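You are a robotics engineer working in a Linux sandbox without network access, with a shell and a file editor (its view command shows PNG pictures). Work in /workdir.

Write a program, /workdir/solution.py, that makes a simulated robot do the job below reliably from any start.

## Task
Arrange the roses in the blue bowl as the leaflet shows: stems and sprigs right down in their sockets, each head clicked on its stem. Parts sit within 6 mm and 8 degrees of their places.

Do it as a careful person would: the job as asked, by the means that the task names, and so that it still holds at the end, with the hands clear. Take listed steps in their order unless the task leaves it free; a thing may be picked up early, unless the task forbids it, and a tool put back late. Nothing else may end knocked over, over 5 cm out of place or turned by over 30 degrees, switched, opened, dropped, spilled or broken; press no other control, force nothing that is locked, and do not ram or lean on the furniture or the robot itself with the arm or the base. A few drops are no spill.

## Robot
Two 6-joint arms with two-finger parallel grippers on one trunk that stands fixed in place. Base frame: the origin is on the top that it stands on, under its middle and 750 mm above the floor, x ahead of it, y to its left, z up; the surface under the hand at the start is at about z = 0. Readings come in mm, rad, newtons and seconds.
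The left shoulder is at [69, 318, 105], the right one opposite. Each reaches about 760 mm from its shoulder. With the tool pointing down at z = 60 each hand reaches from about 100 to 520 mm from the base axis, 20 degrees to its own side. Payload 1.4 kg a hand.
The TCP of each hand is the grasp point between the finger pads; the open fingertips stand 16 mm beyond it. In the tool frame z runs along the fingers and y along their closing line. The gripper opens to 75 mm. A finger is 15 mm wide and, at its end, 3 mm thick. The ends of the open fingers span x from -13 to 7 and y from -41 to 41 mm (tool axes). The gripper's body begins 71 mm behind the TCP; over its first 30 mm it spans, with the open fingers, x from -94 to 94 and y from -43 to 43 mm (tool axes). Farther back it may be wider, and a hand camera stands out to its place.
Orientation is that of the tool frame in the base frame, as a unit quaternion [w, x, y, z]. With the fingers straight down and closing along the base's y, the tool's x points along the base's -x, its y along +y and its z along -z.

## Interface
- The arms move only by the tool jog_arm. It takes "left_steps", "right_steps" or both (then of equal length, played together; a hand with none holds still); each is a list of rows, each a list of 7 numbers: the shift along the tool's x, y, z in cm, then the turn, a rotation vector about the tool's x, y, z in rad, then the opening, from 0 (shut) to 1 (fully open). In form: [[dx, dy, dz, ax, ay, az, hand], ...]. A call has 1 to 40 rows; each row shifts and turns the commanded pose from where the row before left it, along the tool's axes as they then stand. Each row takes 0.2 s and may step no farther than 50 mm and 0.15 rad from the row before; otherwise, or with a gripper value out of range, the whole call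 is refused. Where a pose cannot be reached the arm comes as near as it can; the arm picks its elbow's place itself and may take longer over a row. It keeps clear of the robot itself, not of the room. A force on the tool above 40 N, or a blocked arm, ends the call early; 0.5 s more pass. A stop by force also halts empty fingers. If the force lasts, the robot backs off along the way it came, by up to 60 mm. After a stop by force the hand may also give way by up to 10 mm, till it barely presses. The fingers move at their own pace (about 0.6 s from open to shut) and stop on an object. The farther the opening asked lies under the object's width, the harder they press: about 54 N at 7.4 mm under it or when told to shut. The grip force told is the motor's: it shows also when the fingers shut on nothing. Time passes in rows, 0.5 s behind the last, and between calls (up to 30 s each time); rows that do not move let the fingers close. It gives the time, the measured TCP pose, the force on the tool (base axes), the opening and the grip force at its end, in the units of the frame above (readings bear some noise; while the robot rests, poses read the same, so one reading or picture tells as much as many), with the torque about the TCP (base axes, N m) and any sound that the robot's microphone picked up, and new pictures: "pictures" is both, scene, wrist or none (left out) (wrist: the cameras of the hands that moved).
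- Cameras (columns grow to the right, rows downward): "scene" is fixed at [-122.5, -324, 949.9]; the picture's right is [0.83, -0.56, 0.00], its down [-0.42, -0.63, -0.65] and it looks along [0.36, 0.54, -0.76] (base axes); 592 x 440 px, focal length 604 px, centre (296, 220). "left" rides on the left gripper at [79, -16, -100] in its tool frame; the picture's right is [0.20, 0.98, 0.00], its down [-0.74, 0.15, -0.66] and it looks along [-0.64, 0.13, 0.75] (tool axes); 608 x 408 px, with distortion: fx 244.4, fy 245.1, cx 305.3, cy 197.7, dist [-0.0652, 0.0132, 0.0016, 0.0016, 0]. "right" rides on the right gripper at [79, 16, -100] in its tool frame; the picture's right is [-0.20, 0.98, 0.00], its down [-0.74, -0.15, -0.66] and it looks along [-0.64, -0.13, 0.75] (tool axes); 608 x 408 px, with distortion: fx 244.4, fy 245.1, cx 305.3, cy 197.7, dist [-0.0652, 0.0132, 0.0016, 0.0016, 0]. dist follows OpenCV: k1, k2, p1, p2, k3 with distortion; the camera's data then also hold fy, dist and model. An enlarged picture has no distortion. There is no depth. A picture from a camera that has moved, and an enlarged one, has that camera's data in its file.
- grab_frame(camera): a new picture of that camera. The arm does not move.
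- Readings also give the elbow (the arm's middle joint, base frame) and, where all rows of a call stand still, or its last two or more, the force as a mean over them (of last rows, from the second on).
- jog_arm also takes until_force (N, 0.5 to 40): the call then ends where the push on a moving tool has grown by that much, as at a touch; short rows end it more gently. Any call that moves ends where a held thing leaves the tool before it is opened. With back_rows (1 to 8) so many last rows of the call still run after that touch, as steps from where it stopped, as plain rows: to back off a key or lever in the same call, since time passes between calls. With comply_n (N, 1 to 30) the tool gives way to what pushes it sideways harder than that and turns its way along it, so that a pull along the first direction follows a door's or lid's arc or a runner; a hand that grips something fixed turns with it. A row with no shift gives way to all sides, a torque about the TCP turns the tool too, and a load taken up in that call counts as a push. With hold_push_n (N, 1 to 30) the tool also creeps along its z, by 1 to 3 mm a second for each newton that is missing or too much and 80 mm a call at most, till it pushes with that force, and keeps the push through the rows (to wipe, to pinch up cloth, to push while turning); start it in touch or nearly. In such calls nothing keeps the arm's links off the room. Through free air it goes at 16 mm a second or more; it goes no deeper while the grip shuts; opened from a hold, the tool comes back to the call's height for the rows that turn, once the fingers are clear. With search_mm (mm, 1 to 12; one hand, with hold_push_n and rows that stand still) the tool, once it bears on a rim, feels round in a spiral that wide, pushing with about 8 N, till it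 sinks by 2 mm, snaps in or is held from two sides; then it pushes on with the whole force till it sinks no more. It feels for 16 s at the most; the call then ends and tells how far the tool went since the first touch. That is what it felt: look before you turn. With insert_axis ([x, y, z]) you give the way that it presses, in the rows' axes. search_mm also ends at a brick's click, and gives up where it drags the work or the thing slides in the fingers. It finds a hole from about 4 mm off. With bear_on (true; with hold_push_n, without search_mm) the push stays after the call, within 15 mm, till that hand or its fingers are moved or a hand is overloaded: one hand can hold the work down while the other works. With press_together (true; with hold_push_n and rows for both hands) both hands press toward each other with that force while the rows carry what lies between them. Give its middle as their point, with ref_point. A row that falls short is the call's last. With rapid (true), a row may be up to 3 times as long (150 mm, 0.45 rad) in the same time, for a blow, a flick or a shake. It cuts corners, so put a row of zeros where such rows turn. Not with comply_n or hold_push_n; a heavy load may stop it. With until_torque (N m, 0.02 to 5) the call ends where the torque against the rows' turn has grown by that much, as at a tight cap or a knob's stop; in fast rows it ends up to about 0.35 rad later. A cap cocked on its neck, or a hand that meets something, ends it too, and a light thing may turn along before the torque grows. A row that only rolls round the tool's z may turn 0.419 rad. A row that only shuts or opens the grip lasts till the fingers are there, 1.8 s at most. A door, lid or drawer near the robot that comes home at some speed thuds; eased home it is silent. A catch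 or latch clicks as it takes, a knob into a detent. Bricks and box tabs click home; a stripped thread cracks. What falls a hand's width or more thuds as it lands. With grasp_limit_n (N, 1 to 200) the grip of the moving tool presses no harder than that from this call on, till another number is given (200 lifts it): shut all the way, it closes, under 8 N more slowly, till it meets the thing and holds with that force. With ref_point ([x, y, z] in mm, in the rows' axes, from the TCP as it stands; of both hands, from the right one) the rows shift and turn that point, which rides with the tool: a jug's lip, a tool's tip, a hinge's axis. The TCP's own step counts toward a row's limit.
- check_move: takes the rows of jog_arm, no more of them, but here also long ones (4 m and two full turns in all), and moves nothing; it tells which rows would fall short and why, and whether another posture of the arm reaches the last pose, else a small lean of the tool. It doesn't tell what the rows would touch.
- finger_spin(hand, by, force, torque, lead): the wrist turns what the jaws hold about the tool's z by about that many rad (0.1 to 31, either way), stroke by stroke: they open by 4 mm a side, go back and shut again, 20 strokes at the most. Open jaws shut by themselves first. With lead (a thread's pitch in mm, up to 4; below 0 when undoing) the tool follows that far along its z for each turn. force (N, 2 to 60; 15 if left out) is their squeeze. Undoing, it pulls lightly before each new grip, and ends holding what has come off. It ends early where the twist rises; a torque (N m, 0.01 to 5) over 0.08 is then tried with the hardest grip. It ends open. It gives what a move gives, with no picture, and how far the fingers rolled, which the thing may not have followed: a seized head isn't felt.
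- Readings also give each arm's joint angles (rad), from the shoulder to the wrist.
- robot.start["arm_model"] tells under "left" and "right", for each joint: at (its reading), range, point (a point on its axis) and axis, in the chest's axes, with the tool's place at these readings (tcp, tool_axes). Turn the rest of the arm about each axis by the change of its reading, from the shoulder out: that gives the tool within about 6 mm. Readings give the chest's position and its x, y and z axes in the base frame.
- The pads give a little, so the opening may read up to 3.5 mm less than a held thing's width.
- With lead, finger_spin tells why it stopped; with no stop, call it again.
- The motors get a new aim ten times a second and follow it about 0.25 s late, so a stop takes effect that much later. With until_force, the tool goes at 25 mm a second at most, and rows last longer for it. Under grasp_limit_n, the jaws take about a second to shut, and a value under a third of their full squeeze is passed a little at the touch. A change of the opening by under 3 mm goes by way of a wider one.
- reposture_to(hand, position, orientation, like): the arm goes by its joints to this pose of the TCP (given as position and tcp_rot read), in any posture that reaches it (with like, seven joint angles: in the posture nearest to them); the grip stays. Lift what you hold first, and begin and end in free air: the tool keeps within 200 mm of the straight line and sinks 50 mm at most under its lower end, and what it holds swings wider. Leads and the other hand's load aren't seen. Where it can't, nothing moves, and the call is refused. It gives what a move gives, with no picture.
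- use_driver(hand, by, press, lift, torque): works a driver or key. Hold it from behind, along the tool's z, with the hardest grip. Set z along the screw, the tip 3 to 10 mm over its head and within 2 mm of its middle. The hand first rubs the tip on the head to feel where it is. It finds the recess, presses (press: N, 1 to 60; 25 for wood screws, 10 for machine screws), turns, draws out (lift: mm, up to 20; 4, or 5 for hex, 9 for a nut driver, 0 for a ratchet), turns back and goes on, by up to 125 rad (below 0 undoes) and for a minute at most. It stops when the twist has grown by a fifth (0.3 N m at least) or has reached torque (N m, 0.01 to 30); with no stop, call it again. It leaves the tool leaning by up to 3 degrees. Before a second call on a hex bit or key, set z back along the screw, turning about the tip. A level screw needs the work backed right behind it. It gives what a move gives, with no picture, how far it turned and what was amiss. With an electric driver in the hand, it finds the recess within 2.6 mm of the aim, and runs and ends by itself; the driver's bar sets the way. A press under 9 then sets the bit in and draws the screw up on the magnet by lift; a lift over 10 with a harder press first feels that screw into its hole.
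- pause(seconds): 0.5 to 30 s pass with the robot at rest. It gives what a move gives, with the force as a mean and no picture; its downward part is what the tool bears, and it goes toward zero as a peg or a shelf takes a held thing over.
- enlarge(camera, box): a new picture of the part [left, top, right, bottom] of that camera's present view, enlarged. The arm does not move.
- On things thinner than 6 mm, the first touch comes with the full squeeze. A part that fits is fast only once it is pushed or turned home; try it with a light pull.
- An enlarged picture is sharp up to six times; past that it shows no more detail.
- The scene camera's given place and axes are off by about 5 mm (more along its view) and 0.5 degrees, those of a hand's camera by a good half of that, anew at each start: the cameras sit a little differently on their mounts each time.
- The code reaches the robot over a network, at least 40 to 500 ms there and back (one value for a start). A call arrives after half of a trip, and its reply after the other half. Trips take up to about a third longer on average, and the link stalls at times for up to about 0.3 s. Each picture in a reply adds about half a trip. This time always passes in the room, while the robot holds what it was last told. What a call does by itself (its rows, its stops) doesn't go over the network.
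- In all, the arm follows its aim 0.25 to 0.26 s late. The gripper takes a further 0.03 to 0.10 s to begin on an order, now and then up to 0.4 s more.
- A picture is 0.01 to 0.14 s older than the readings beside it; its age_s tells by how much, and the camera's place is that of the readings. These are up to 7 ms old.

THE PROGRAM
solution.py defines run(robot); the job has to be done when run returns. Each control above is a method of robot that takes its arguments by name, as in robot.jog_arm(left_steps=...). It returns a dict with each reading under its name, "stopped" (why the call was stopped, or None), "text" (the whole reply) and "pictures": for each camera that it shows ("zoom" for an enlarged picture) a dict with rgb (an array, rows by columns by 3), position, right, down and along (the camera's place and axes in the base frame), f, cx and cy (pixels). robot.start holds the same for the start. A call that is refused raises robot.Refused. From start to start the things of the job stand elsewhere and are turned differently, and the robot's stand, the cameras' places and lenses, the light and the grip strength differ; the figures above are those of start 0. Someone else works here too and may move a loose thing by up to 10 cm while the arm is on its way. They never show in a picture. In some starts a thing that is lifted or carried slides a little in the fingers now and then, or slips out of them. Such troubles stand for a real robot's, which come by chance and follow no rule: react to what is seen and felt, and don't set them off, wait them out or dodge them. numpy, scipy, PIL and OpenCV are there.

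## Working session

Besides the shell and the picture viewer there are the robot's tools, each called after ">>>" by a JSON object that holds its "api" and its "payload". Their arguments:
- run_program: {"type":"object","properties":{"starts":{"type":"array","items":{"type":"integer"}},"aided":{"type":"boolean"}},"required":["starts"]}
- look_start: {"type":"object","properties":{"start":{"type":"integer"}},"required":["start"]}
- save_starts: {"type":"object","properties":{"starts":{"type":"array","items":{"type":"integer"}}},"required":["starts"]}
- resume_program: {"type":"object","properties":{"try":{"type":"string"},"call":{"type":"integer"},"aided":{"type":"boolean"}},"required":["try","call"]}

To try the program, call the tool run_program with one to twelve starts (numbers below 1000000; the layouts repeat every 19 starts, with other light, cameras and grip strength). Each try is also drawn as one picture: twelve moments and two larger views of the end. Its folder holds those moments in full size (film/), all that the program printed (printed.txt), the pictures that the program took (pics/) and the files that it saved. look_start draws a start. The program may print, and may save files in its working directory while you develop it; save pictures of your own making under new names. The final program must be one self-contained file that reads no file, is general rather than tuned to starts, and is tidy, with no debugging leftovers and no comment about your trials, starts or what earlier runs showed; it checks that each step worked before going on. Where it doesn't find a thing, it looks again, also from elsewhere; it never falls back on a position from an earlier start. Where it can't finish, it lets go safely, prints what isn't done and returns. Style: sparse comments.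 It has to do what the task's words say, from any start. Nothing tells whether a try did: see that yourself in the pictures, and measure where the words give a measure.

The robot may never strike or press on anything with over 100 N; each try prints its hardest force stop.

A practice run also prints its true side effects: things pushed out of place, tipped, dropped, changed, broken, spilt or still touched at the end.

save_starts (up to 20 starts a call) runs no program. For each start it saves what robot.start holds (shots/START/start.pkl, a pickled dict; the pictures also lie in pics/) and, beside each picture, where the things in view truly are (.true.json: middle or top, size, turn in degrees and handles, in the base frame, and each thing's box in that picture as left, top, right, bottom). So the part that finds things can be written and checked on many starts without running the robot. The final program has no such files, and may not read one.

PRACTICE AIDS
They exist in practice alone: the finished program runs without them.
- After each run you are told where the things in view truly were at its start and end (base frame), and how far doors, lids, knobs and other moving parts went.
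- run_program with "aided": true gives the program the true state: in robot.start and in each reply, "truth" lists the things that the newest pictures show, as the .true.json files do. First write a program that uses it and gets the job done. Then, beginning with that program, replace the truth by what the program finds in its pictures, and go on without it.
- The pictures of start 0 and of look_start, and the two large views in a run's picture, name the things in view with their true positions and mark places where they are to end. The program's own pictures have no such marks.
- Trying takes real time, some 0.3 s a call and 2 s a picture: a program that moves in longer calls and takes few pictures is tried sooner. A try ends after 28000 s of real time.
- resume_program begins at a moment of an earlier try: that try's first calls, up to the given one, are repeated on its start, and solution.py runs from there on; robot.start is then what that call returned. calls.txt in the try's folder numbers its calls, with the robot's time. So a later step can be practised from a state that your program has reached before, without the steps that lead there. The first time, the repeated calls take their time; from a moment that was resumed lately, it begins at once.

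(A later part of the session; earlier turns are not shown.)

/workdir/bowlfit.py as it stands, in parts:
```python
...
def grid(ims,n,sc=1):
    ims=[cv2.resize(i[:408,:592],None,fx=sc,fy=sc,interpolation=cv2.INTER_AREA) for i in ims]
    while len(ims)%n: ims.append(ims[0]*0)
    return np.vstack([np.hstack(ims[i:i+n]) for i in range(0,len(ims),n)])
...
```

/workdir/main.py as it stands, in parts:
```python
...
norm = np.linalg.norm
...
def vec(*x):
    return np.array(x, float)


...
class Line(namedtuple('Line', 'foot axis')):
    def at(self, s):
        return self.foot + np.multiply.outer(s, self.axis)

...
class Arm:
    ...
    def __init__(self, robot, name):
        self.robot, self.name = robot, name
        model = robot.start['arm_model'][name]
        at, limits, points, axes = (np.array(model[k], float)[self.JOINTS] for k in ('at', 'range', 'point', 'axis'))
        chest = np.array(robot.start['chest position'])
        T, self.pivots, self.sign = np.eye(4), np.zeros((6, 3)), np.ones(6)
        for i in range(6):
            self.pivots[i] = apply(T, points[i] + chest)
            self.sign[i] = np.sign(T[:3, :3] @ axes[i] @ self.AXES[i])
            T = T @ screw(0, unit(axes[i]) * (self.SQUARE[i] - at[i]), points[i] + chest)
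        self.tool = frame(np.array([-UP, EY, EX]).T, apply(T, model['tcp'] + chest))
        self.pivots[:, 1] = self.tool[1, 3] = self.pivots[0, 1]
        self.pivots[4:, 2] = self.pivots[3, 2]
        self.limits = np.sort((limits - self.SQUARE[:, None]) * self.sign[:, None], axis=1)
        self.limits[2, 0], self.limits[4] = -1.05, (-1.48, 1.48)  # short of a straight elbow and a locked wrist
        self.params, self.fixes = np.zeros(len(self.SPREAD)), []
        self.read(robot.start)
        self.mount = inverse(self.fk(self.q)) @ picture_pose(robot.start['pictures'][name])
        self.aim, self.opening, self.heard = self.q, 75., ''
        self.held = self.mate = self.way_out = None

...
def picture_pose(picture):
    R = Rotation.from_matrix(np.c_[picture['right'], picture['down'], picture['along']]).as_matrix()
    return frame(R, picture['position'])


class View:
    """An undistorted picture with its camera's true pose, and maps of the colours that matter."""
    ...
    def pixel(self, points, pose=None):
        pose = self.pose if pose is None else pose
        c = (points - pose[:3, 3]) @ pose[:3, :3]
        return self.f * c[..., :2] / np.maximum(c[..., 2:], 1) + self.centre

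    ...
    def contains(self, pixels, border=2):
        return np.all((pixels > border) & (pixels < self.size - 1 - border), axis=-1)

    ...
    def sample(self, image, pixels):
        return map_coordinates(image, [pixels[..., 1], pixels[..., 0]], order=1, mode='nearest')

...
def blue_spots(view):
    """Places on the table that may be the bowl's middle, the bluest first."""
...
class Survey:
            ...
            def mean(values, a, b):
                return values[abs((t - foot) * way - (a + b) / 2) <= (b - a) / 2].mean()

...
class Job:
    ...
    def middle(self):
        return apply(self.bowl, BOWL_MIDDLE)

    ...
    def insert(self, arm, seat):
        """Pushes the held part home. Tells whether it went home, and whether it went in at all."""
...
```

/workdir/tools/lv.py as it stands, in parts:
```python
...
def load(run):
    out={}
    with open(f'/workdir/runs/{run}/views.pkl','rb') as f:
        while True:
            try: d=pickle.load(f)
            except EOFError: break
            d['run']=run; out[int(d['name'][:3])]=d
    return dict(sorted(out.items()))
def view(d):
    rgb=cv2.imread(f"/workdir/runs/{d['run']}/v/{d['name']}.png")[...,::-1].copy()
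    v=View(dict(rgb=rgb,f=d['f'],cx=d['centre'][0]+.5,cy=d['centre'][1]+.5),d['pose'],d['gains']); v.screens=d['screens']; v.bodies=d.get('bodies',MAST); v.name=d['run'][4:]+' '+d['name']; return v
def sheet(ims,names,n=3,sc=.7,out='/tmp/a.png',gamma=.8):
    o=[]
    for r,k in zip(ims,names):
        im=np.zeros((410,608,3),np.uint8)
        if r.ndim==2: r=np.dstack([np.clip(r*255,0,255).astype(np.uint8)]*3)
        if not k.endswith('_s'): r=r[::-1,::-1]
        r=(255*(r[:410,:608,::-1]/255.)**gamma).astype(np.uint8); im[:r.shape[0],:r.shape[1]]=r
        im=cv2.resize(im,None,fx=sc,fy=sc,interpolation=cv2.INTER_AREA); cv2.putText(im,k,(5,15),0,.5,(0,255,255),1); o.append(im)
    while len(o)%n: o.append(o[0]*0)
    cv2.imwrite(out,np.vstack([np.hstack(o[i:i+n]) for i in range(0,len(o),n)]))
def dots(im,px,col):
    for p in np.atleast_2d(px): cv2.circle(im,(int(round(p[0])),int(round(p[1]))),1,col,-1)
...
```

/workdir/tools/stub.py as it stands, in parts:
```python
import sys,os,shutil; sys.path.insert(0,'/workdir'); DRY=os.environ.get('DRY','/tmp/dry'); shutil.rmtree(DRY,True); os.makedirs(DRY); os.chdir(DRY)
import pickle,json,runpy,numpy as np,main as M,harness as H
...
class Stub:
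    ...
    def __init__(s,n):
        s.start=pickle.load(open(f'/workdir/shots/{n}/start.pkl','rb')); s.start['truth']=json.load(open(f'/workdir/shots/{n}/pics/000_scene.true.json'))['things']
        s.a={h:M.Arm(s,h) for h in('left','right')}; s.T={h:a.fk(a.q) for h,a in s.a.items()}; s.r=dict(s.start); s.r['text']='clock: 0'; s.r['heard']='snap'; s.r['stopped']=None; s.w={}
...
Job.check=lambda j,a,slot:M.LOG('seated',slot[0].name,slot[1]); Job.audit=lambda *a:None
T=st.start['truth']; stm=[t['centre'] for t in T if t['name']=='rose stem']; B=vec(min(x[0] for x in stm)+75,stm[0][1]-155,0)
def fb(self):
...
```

```bash
cd /workdir && cat > /tmp/c1.py <<'EOF'
import sys; sys.path.insert(0,'/workdir')
import pickle,json,glob,main
from main import *
np.set_printoptions(precision=2,suppress=True,linewidth=200)
rows=[];tiles=[]
for d in sorted(glob.glob('/workdir/shots/*'),key=lambda d:int(d.split('/')[-1])):
    n=int(d.split('/')[-1]); st=pickle.load(open(d+'/start.pkl','rb')); T=json.load(open(d+'/pics/000_scene.true.json'))['things']
    stm=[t['centre'] for t in T if t['name']=='rose stem']; B=vec(min(x[0] for x in stm)+75,stm[0][1]-155,85)
    p=st['pictures']['scene']; v=View(p,picture_pose(p))
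    x, y = np.meshgrid(np.arange(100, 620, 4.), np.arange(-450, 500, 4.)); grid = np.stack([x, y, np.full(x.shape, 65.)], -1); px=v.pixel(grid)
    r,g,b,t=v.planes; B2=v.sample((b-r)/t,px)*v.contains(px); near=norm(grid[...,:2]-B[:2],axis=-1)<75
    S=blue_spots(v); k=[i for i,s in enumerate(S) if norm(s-B)<36]
    brd=v.sample((b-r)/t,v.pixel(B*[1,1,0]+vec(-80,-60,8)+np.random.normal(0,8,(50,3))*[1,1,0]))
    rows.append((n,np.percentile(B2[near],80),np.median(brd),k[0] if k else -1,norm(S[k[0]]-B) if k else 0,np.median(t)))
    c=v.pixel(B).astype(int); tiles.append((rows[-1][1],n,v.rgb[c[1]-55:c[1]+75,c[0]-80:c[0]+110]))
R=np.array(rows); print(R[np.argsort(R[:,1])][np.r_[0:10,-4:0]]); print(len(R),np.unique(R[:,3],return_counts=True),R[:,4].max(),np.percentile(R[:,5],[0,50,100]))
tiles.sort(key=lambda t:t[0]); ims=[cv2.putText(t[2][...,::-1].copy(),str(t[1]),(2,12),0,.45,(0,255,255)) for t in tiles[:7]+tiles[-7:]]
cv2.imwrite('/tmp/a.png',np.vstack([np.hstack(ims[:7]),np.hstack(ims[7:])]))
EOF
python3 /tmp/c1.py
```

```text
[[  2.     0.08   0.06   0.    18.25 414.9 ]
 [246.     0.08   0.01  -1.     0.   375.33]
 [106.     0.08  -0.02  -1.     0.   425.63]
 [226.     0.08  -0.01  -1.     0.   446.  ]
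 [ 17.     0.09   0.01  -1.     0.   394.84]
 [245.     0.09   0.    -1.     0.   400.23]
 [248.     0.09  -0.    -1.     0.   466.4 ]
 [233.     0.1    0.02   0.    30.08 334.25]
 [217.     0.1    0.    -1.     0.   483.46]
 [221.     0.1    0.    -1.     0.   462.21]
 [219.     0.17   0.06  -1.     0.   467.23]
 [241.     0.17   0.07  -1.     0.   378.82]
 [223.     0.19   0.08  -1.     0.   489.24]
 [ 12.     0.19   0.08  -1.     0.   480.92]]
79 (array([-1.,  0.,  1.]), array([73,  2,  4])) 33.83784863137726 [334.25 426.06 567.04]
```

View /tmp/a.png

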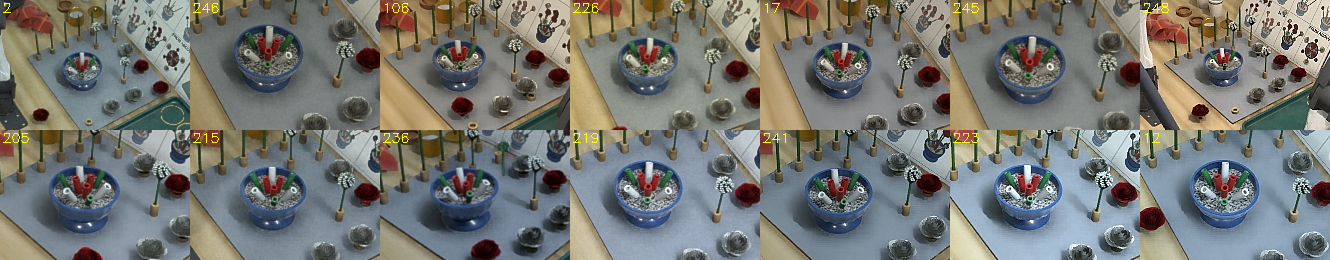

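```bash
cd /workdir && grep -v 'option\|\] rod \|stands\|  sight\|push\|align\|lean\|\] fix\|route\|\] head\|\] bowl' runs/018_start120/out.txt | awk -F'[[ ]' '$2>860' | cut -c1-150 | head -44; cat > /tmp/p1.py <<'EOF'
import sys; sys.path.insert(0,'/workdir/tools')
from lv import *
D=load(sys.argv[1]); ims=[];names=[]
for d in D.values():
    if 'pre' in d['name'] and int(sys.argv[2])<=d['call']<=int(sys.argv[3]):
        v=view(d); im=v.rgb.copy()
        for p in d['loose']: dots(im,v.pixel(p.line.at(np.arange(0,p.kind.length,4.))),(0,255,255))
        ims.append(im); names.append('%d '%d['call']+d['name'])
sheet(ims,names,4,.55)
EOF
python3 /tmp/p1.py 018_start120 340 1400; python3 - <<'EOF'
import pickle,glob,sys,json
sys.path.insert(0,'/workdir')
from main import *
np.set_printoptions(precision=1,suppress=True,linewidth=200)
for d in sorted(glob.glob('/workdir/runs/01[78]_*')):
    f=sorted(glob.glob(d+'/job*.pkl'))
    if not f: continue
    j=pickle.load(open(f[0],'rb')); n=int(d.split('start')[-1])%19
    B=vec(267 if n in (6,9,13) else 317,256 if n in (1,2,4,6) else 206)
    print(n,j.middle[:2]-B,*[a.params[9:12] for a in j.arms],end=' | ')
    print(np.mean([a.params[9:11] for a in j.arms],0)-(j.middle[:2]-B))
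EOF
```

```text
[903 1492s cpu241] stock 3 whi [263 105  11]; whi [345 106  11]; whi [436 285  33][-0.49 -0.69  0.53]
[903 1492s cpu244] plan white head [345.29 105.97  11.  ] 0.65 left 52.00 5
[908 1516s cpu244] sight 0.53 [1.85 0.93 0.  ]
[912 1523s cpu244] grip 45.80
[913 1525s cpu245] stage 5 left 19.51 3.21
[933 1556s cpu246] seated white head 5
[933 1556s cpu248] plan white head [262.69 105.26  10.59] 0.66 left 52.00 3
[940 1575s cpu249] sight 0.62 [0.19 2.44 0.  ]
[943 1580s cpu249] grip 45.80
[944 1582s cpu249] stage 3 left 19.03 3.86
[963 1612s cpu251] seated white head 3
[963 1612s cpu251] plan white head [435.83 284.66  32.64] 0.00 left 44.00 4
[966 1617s cpu251] sight 0.50 [-1.95 -3.47 -0.  ]
[969 1622s cpu251] grip 44.40
[970 1624s cpu260] put down Line(foot=array([126.9 , 129.87,   9.69]), axis=array([-0.84,  0.1 ,  0.53])) 0.03 10
[977 1656s cpu261] settle left 1 [-0.43  0.76  5.57]
[981 1662s cpu262] plan white head [126.9  129.87   9.69] 0.03 right 70.00 4
[988 1682s cpu263] sight 0.33 [-0.55 15.82  0.  ]
[988 1682s cpu263] TROUBLE the white head is not where it was
[1044 1764s cpu286] stock 1 whi [122 145   6][-0.29 -0.8   0.53]
[1044 1764s cpu286] plan white head [122.43 145.01   5.79] 0.00 left 60.00 4
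[1047 1788s cpu289] sight 0.50 [-2.37  3.98  0.  ]
[1050 1793s cpu289] settle left 1 [ 2.19 -0.05  1.41]
[1051 1795s cpu289] grip 45.40
[1052 1797s cpu301] put down Line(foot=array([127.37,  56.38,   9.69]), axis=array([-0.82,  0.2 ,  0.53])) 0.02 19
[1063 1835s cpu302] plan white head [127.37  56.38   9.69] 0.02 right 90.00 4
[1070 1858s cpu304] sight 0.09 [  7.69 -10.09   0.  ]
[1070 1858s cpu304] TROUBLE the white head is not where it was
[1125 1932s cpu324] stock 1 whi [104  37  21][ 0.05 -0.83  0.55]
[1125 1932s cpu324] plan white head [103.97  36.96  21.03] 0.00 left 60.00 4
[1130 1954s cpu325] sight 0.23 [-2.13 13.9  -0.  ]
[1130 1954s cpu325] TROUBLE the white head is not where it was
[1187 2028s cpu345] stock 1 whi [122  38  14][-0.5  -0.71  0.5 ]
[1187 2028s cpu346] plan white head [122.31  38.07  13.57] 0.00 left 90.00 4
[1192 2049s cpu346] sight 0.41 [-0.81  3.44  0.  ]
[1196 2057s cpu346] grip 45.60
[1197 2058s cpu358] put down Line(foot=array([288.77, 146.05,  17.69]), axis=array([ 0.5 , -0.68,  0.53])) 0.00 30
[1205 2086s cpu358] plan white head [288.77 146.05  17.69] 0.00 right 52.00 4
[1212 2104s cpu359] sight 0.61 [ 7.46 17.27  0.  ]
[1212 2104s cpu359] TROUBLE the white head is not where it was
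[1268 2189s cpu381] stock 1 whi [297 160  14][ 0.68 -0.49  0.55]
[1268 2189s cpu382] plan white head [297.31 160.3   13.6 ] 0.00 right 52.00 4
[1271 2206s cpu382] sight 0.71 [-0.13  4.14  0.  ]
[1274 2212s cpu382] settle right 1 [1.22 2.73 7.86]
6 [8.1 6.1] [ 6.5  6.6 -0.9] [-13.4   4.8  -3.9] | [-11.6  -0.4]
8 [ 3.4 -8.1] [-5.2 -7.   0.5] [ 7.9 -7.4 -5.9] | [-2.1  0.9]
9 [ 4.4 -2.5] [14.8 -4.2 -1.8] [-2.8  6.5 -5.2] | [1.6 3.6]
12 [3.7 8.3] [-4.3 11.5  0.5] [-8.9  9.5 -2.5] | [-10.3   2.2]
13 [6.5 5.3] [15.1  7.6  1.3] [ 1.5  8.6 -1.6] | [1.7 2.8]
0 [-4.9 10.2] [-13.7   6.8   1.6] [15.3 14.7 -4.3] | [5.8 0.5]
2 [-2.1 -1.9] [-13.6  -4.4   0.7] [ 1.6  5.3 -4.9] | [-3.9  2.4]
4 [5.5 0.4] [ 4.  -2.1 -2.2] [ 9.3  2.7 -4.5] | [ 1.2 -0.1]
5 [-10.6  -1.5] [-19.3  -0.4  -0.1] [-14.2   4.2  -3.4] | [-6.2  3.4]
7 [ -6.  -10.4] [-11.1 -12.7  -3.7] [-16.5  -5.9  -0.9] | [-7.8  1. ]
10 [ -6.6 -15. ] [-16.9 -17.   -1.2] [-12.1  -7.6  -2.6] | [-7.9  2.7]
14 [-6.8  6. ] [-3.8  3.5  0.2] [-6.   6.9 -0.7] | [ 1.9 -0.8]
15 [-14.5 -19.7] [-14.4 -21.3  -1.9] [-21.3 -13.4  -4.4] | [-3.3  2.4]
16 [-1.7 -2.4] [-1.  -2.5 -0.7] [11.3  8.1 -5.6] | [6.8 5.2]
17 [ 9.1 -2.5] [ 6.6 -0.8 -1.8] [12.7  1.3 -1.1] | [0.6 2.7]
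18 [-1.  -9.9] [ -2.5 -12.6   0.7] [-6.2 -9.9 -0.1] | [-3.4 -1.3]
6 [-17.6   0.5] [-20.5   1.6  -0.3] [-33.   -5.9  -1.8] | [-9.1 -2.6]
1 [-1.1 18.2] [-10.1  17.   -0.7] [10.8 20.7 -1.6] | [1.5 0.6]
3 [2.  4.8] [ 1.2  6.4 -1.1] [14.4  3.9 -0.8] | [5.8 0.4]
```

View /tmp/a.png

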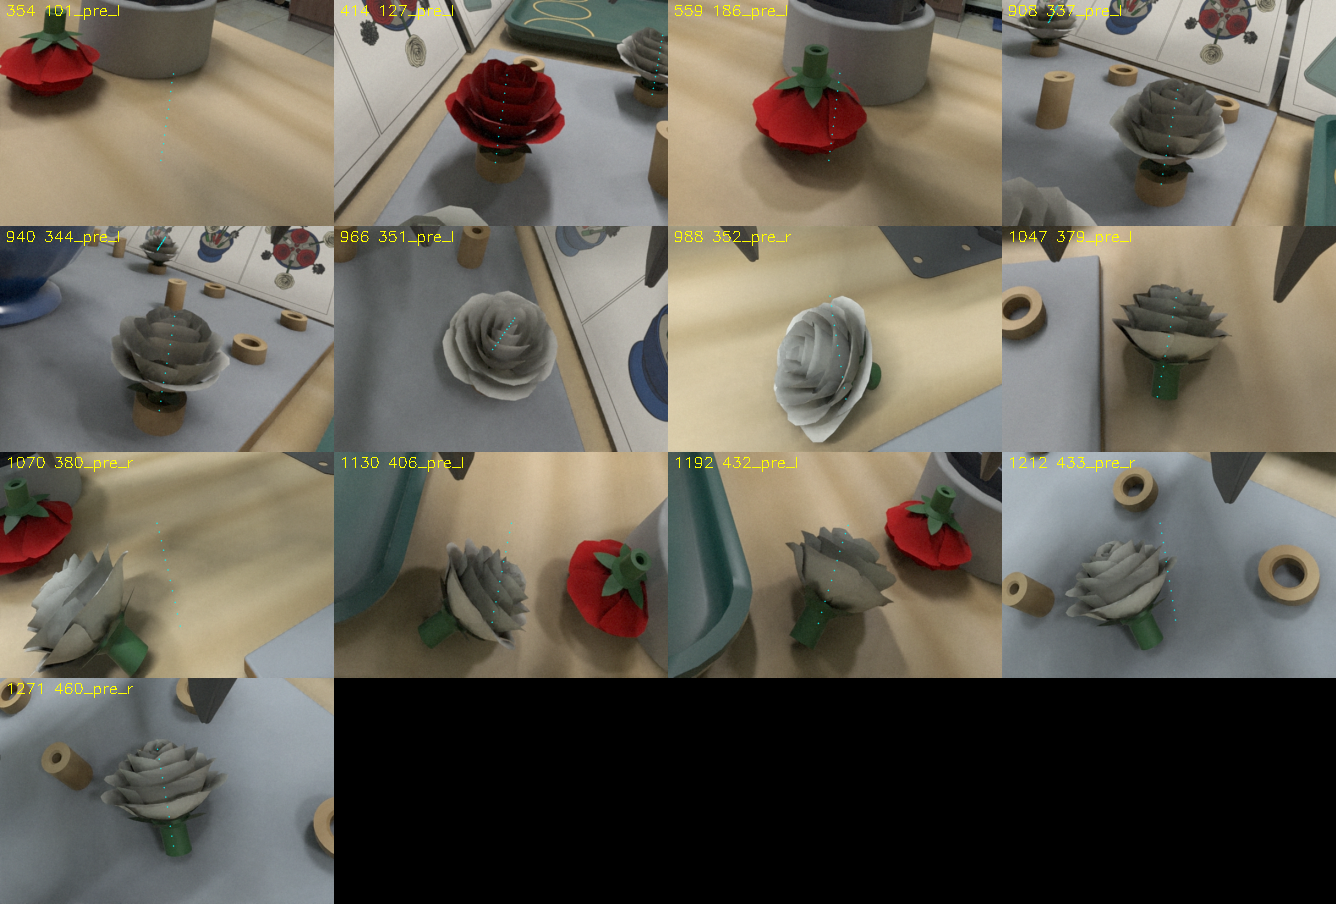

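```bash
cd /workdir && ls && wc -l src/*.py && cat build.sh && cat src/a_base.py
```

```text
__pycache__
bowlfit.pkl
bowlfit.py
build.sh
dev.py
exp.py
final.py
harness.py
kin.py
kinfit.py
main.py
pics
runs
shots
sol_dev.py
sol_slip.py
solution.py
src
src_011
src_013
src_015
src_016
start0
tools
vis.py
   152 src/a_base.py
   261 src/b_arm.py
   377 src/c_view.py
   217 src/d_plan.py
   231 src/e_find.py
   732 src/f_job.py
  1970 total
#!/bin/sh
cd /workdir; cat src/[a-z]_*.py > main.py; grep -v '#dev$' main.py > final.py
"""Arranges the roses in the blue bowl. One hand sets each part while the other hand's camera watches from the side.

Lengths are in mm. A part is a line: its foot and the unit axis from its foot to its top.
"""
from collections import Counter, namedtuple
from functools import cached_property
from itertools import permutations, product

import cv2
import numpy as np
from scipy.ndimage import gaussian_filter1d, map_coordinates, maximum_filter
from scipy.optimize import least_squares
from scipy.spatial.transform import Rotation

cv2.setNumThreads(1)
norm = np.linalg.norm
DEG = np.pi / 180
EX, EY, UP = np.eye(3)


class Trouble(Exception):
    pass


# ---------------------------------------------------------------- geometry

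def vec(*x):
    return np.array(x, float)


def unit(v):
    return v / (norm(v, axis=-1, keepdims=True) + 1e-12)


def dot(a, b):
    return np.sum(a * b, axis=-1)


def across(v, axis):
    return v - dot(v, axis)[..., None] * axis


def angle(a, b):
    return np.arccos(np.clip(dot(unit(a), unit(b)), -1, 1))


def normals(axis):
    u = unit(np.cross(axis, UP if abs(axis[2]) < .9 else EX))
    return u, np.cross(axis, u)


def rot(w):
    w = np.asarray(w, float)
    return Rotation.from_rotvec(w.reshape(-1, 3)).as_matrix().reshape(w.shape + (3,))


def rotvec(R):
    return Rotation.from_matrix(R.reshape(-1, 3, 3)).as_rotvec().reshape(R.shape[:-1])


def turn_onto(a, b):
    return unit(np.cross(a, b)) * angle(a, b)


def frame(R=np.eye(3), p=np.zeros(3)):
    T = np.zeros(np.broadcast_shapes(np.shape(R)[:-2], np.shape(p)[:-1]) + (4, 4))
    T[..., :3, :3], T[..., :3, 3], T[..., 3, 3] = R, p, 1
    return T


def inverse(T):
    R = np.swapaxes(T[..., :3, :3], -1, -2)
    return frame(R, -(R @ T[..., :3, 3:])[..., 0])


def apply(T, p):
    return p @ np.swapaxes(T[..., :3, :3], -1, -2) + (T[:3, 3] if T.ndim == 2 else T[:, None, :3, 3])


def screw(shift, turn=np.zeros(3), pivot=np.zeros(3)):
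    R = rot(turn)
    return frame(R, pivot - R @ pivot + shift)


def heading(a):
    return np.stack([np.cos(a), np.sin(a), 0 * a], -1)


class Line(namedtuple('Line', 'foot axis')):
    def at(self, s):
        return self.foot + np.multiply.outer(s, self.axis)

    def moved(self, T):
        return Line(apply(T, self.foot), T[:3, :3] @ self.axis)

    def slid(self, s):
        return Line(self.at(s), self.axis)

    def gap(self, p):
        return norm(across(p - self.foot, self.axis), axis=-1)


def capsule(a, b, radius):
    return np.r_[a, b, radius]


def moved_capsules(T, capsules):
    return np.c_[apply(T, capsules[:, :3]), apply(T, capsules[:, 3:6]), capsules[:, 6]]


def beads(capsules):
    """Spheres that fill the capsules: centres and radii."""
    rows = np.concatenate([np.linspace(np.r_[c[:3], c[6]], c[3:], int(np.ceil(norm(c[3:6] - c[:3]) / (5 + c[6]))) + 1) for c in capsules])
    return rows[:, :3], rows[:, 3]


def capsule_gaps(points, capsules):
    """Distances from points (..., 3) to the skins of capsules (n, 7), as (..., n)."""
    points, capsules = np.float32(points), np.float32(capsules)
    a, u = capsules[:, :3], capsules[:, 3:6] - capsules[:, :3]
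    uu = dot(u, u) + 1e-6
    along = points @ u.T - dot(a, u)
    t = np.clip(along / uu, 0, 1)
    square = dot(points, points)[..., None] - 2 * points @ a.T + dot(a, a) - 2 * t * along + t * t * uu
    return np.sqrt(np.maximum(square, 0)) - capsules[:, 6]


def hits(starts, sights, capsules):
    """How far along each line of sight each capsule is met, as (lines, capsules); inf where it is missed."""
    length = norm(capsules[:, 3:6] - capsules[:, :3], axis=1)
    u = unit(capsules[:, 3:6] - capsules[:, :3])
    w, sight = starts[..., None, :] - capsules[:, :3], sights[:, None]
    k = dot(sight, u)
    t = np.clip((dot(w, u) - k * dot(w, sight)) / np.maximum(1 - k * k, 1e-6), 0, length)
    near = t[..., None] * u - w
    s = dot(near, sight)
    return np.where((norm(near - s[..., None] * sight, axis=2) < capsules[:, 6]) & (s > 0), s, np.inf)


def screened(points, eye, capsules):
    """Which of the capsules stand between the eye and each point, as (points, capsules)."""
    return hits(points, unit(eye - points), capsules) < norm(eye - points, axis=1)[:, None]


def widened(capsules, by):
    return capsules + np.r_[np.zeros(6), by]


def sphere(count):
    """Directions spread evenly, from straight up to straight down."""
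    z = np.linspace(1, -1, count)
    return heading(np.arange(count) * 2.39996) * np.sqrt(1 - z * z)[:, None] + np.outer(z, UP)
```

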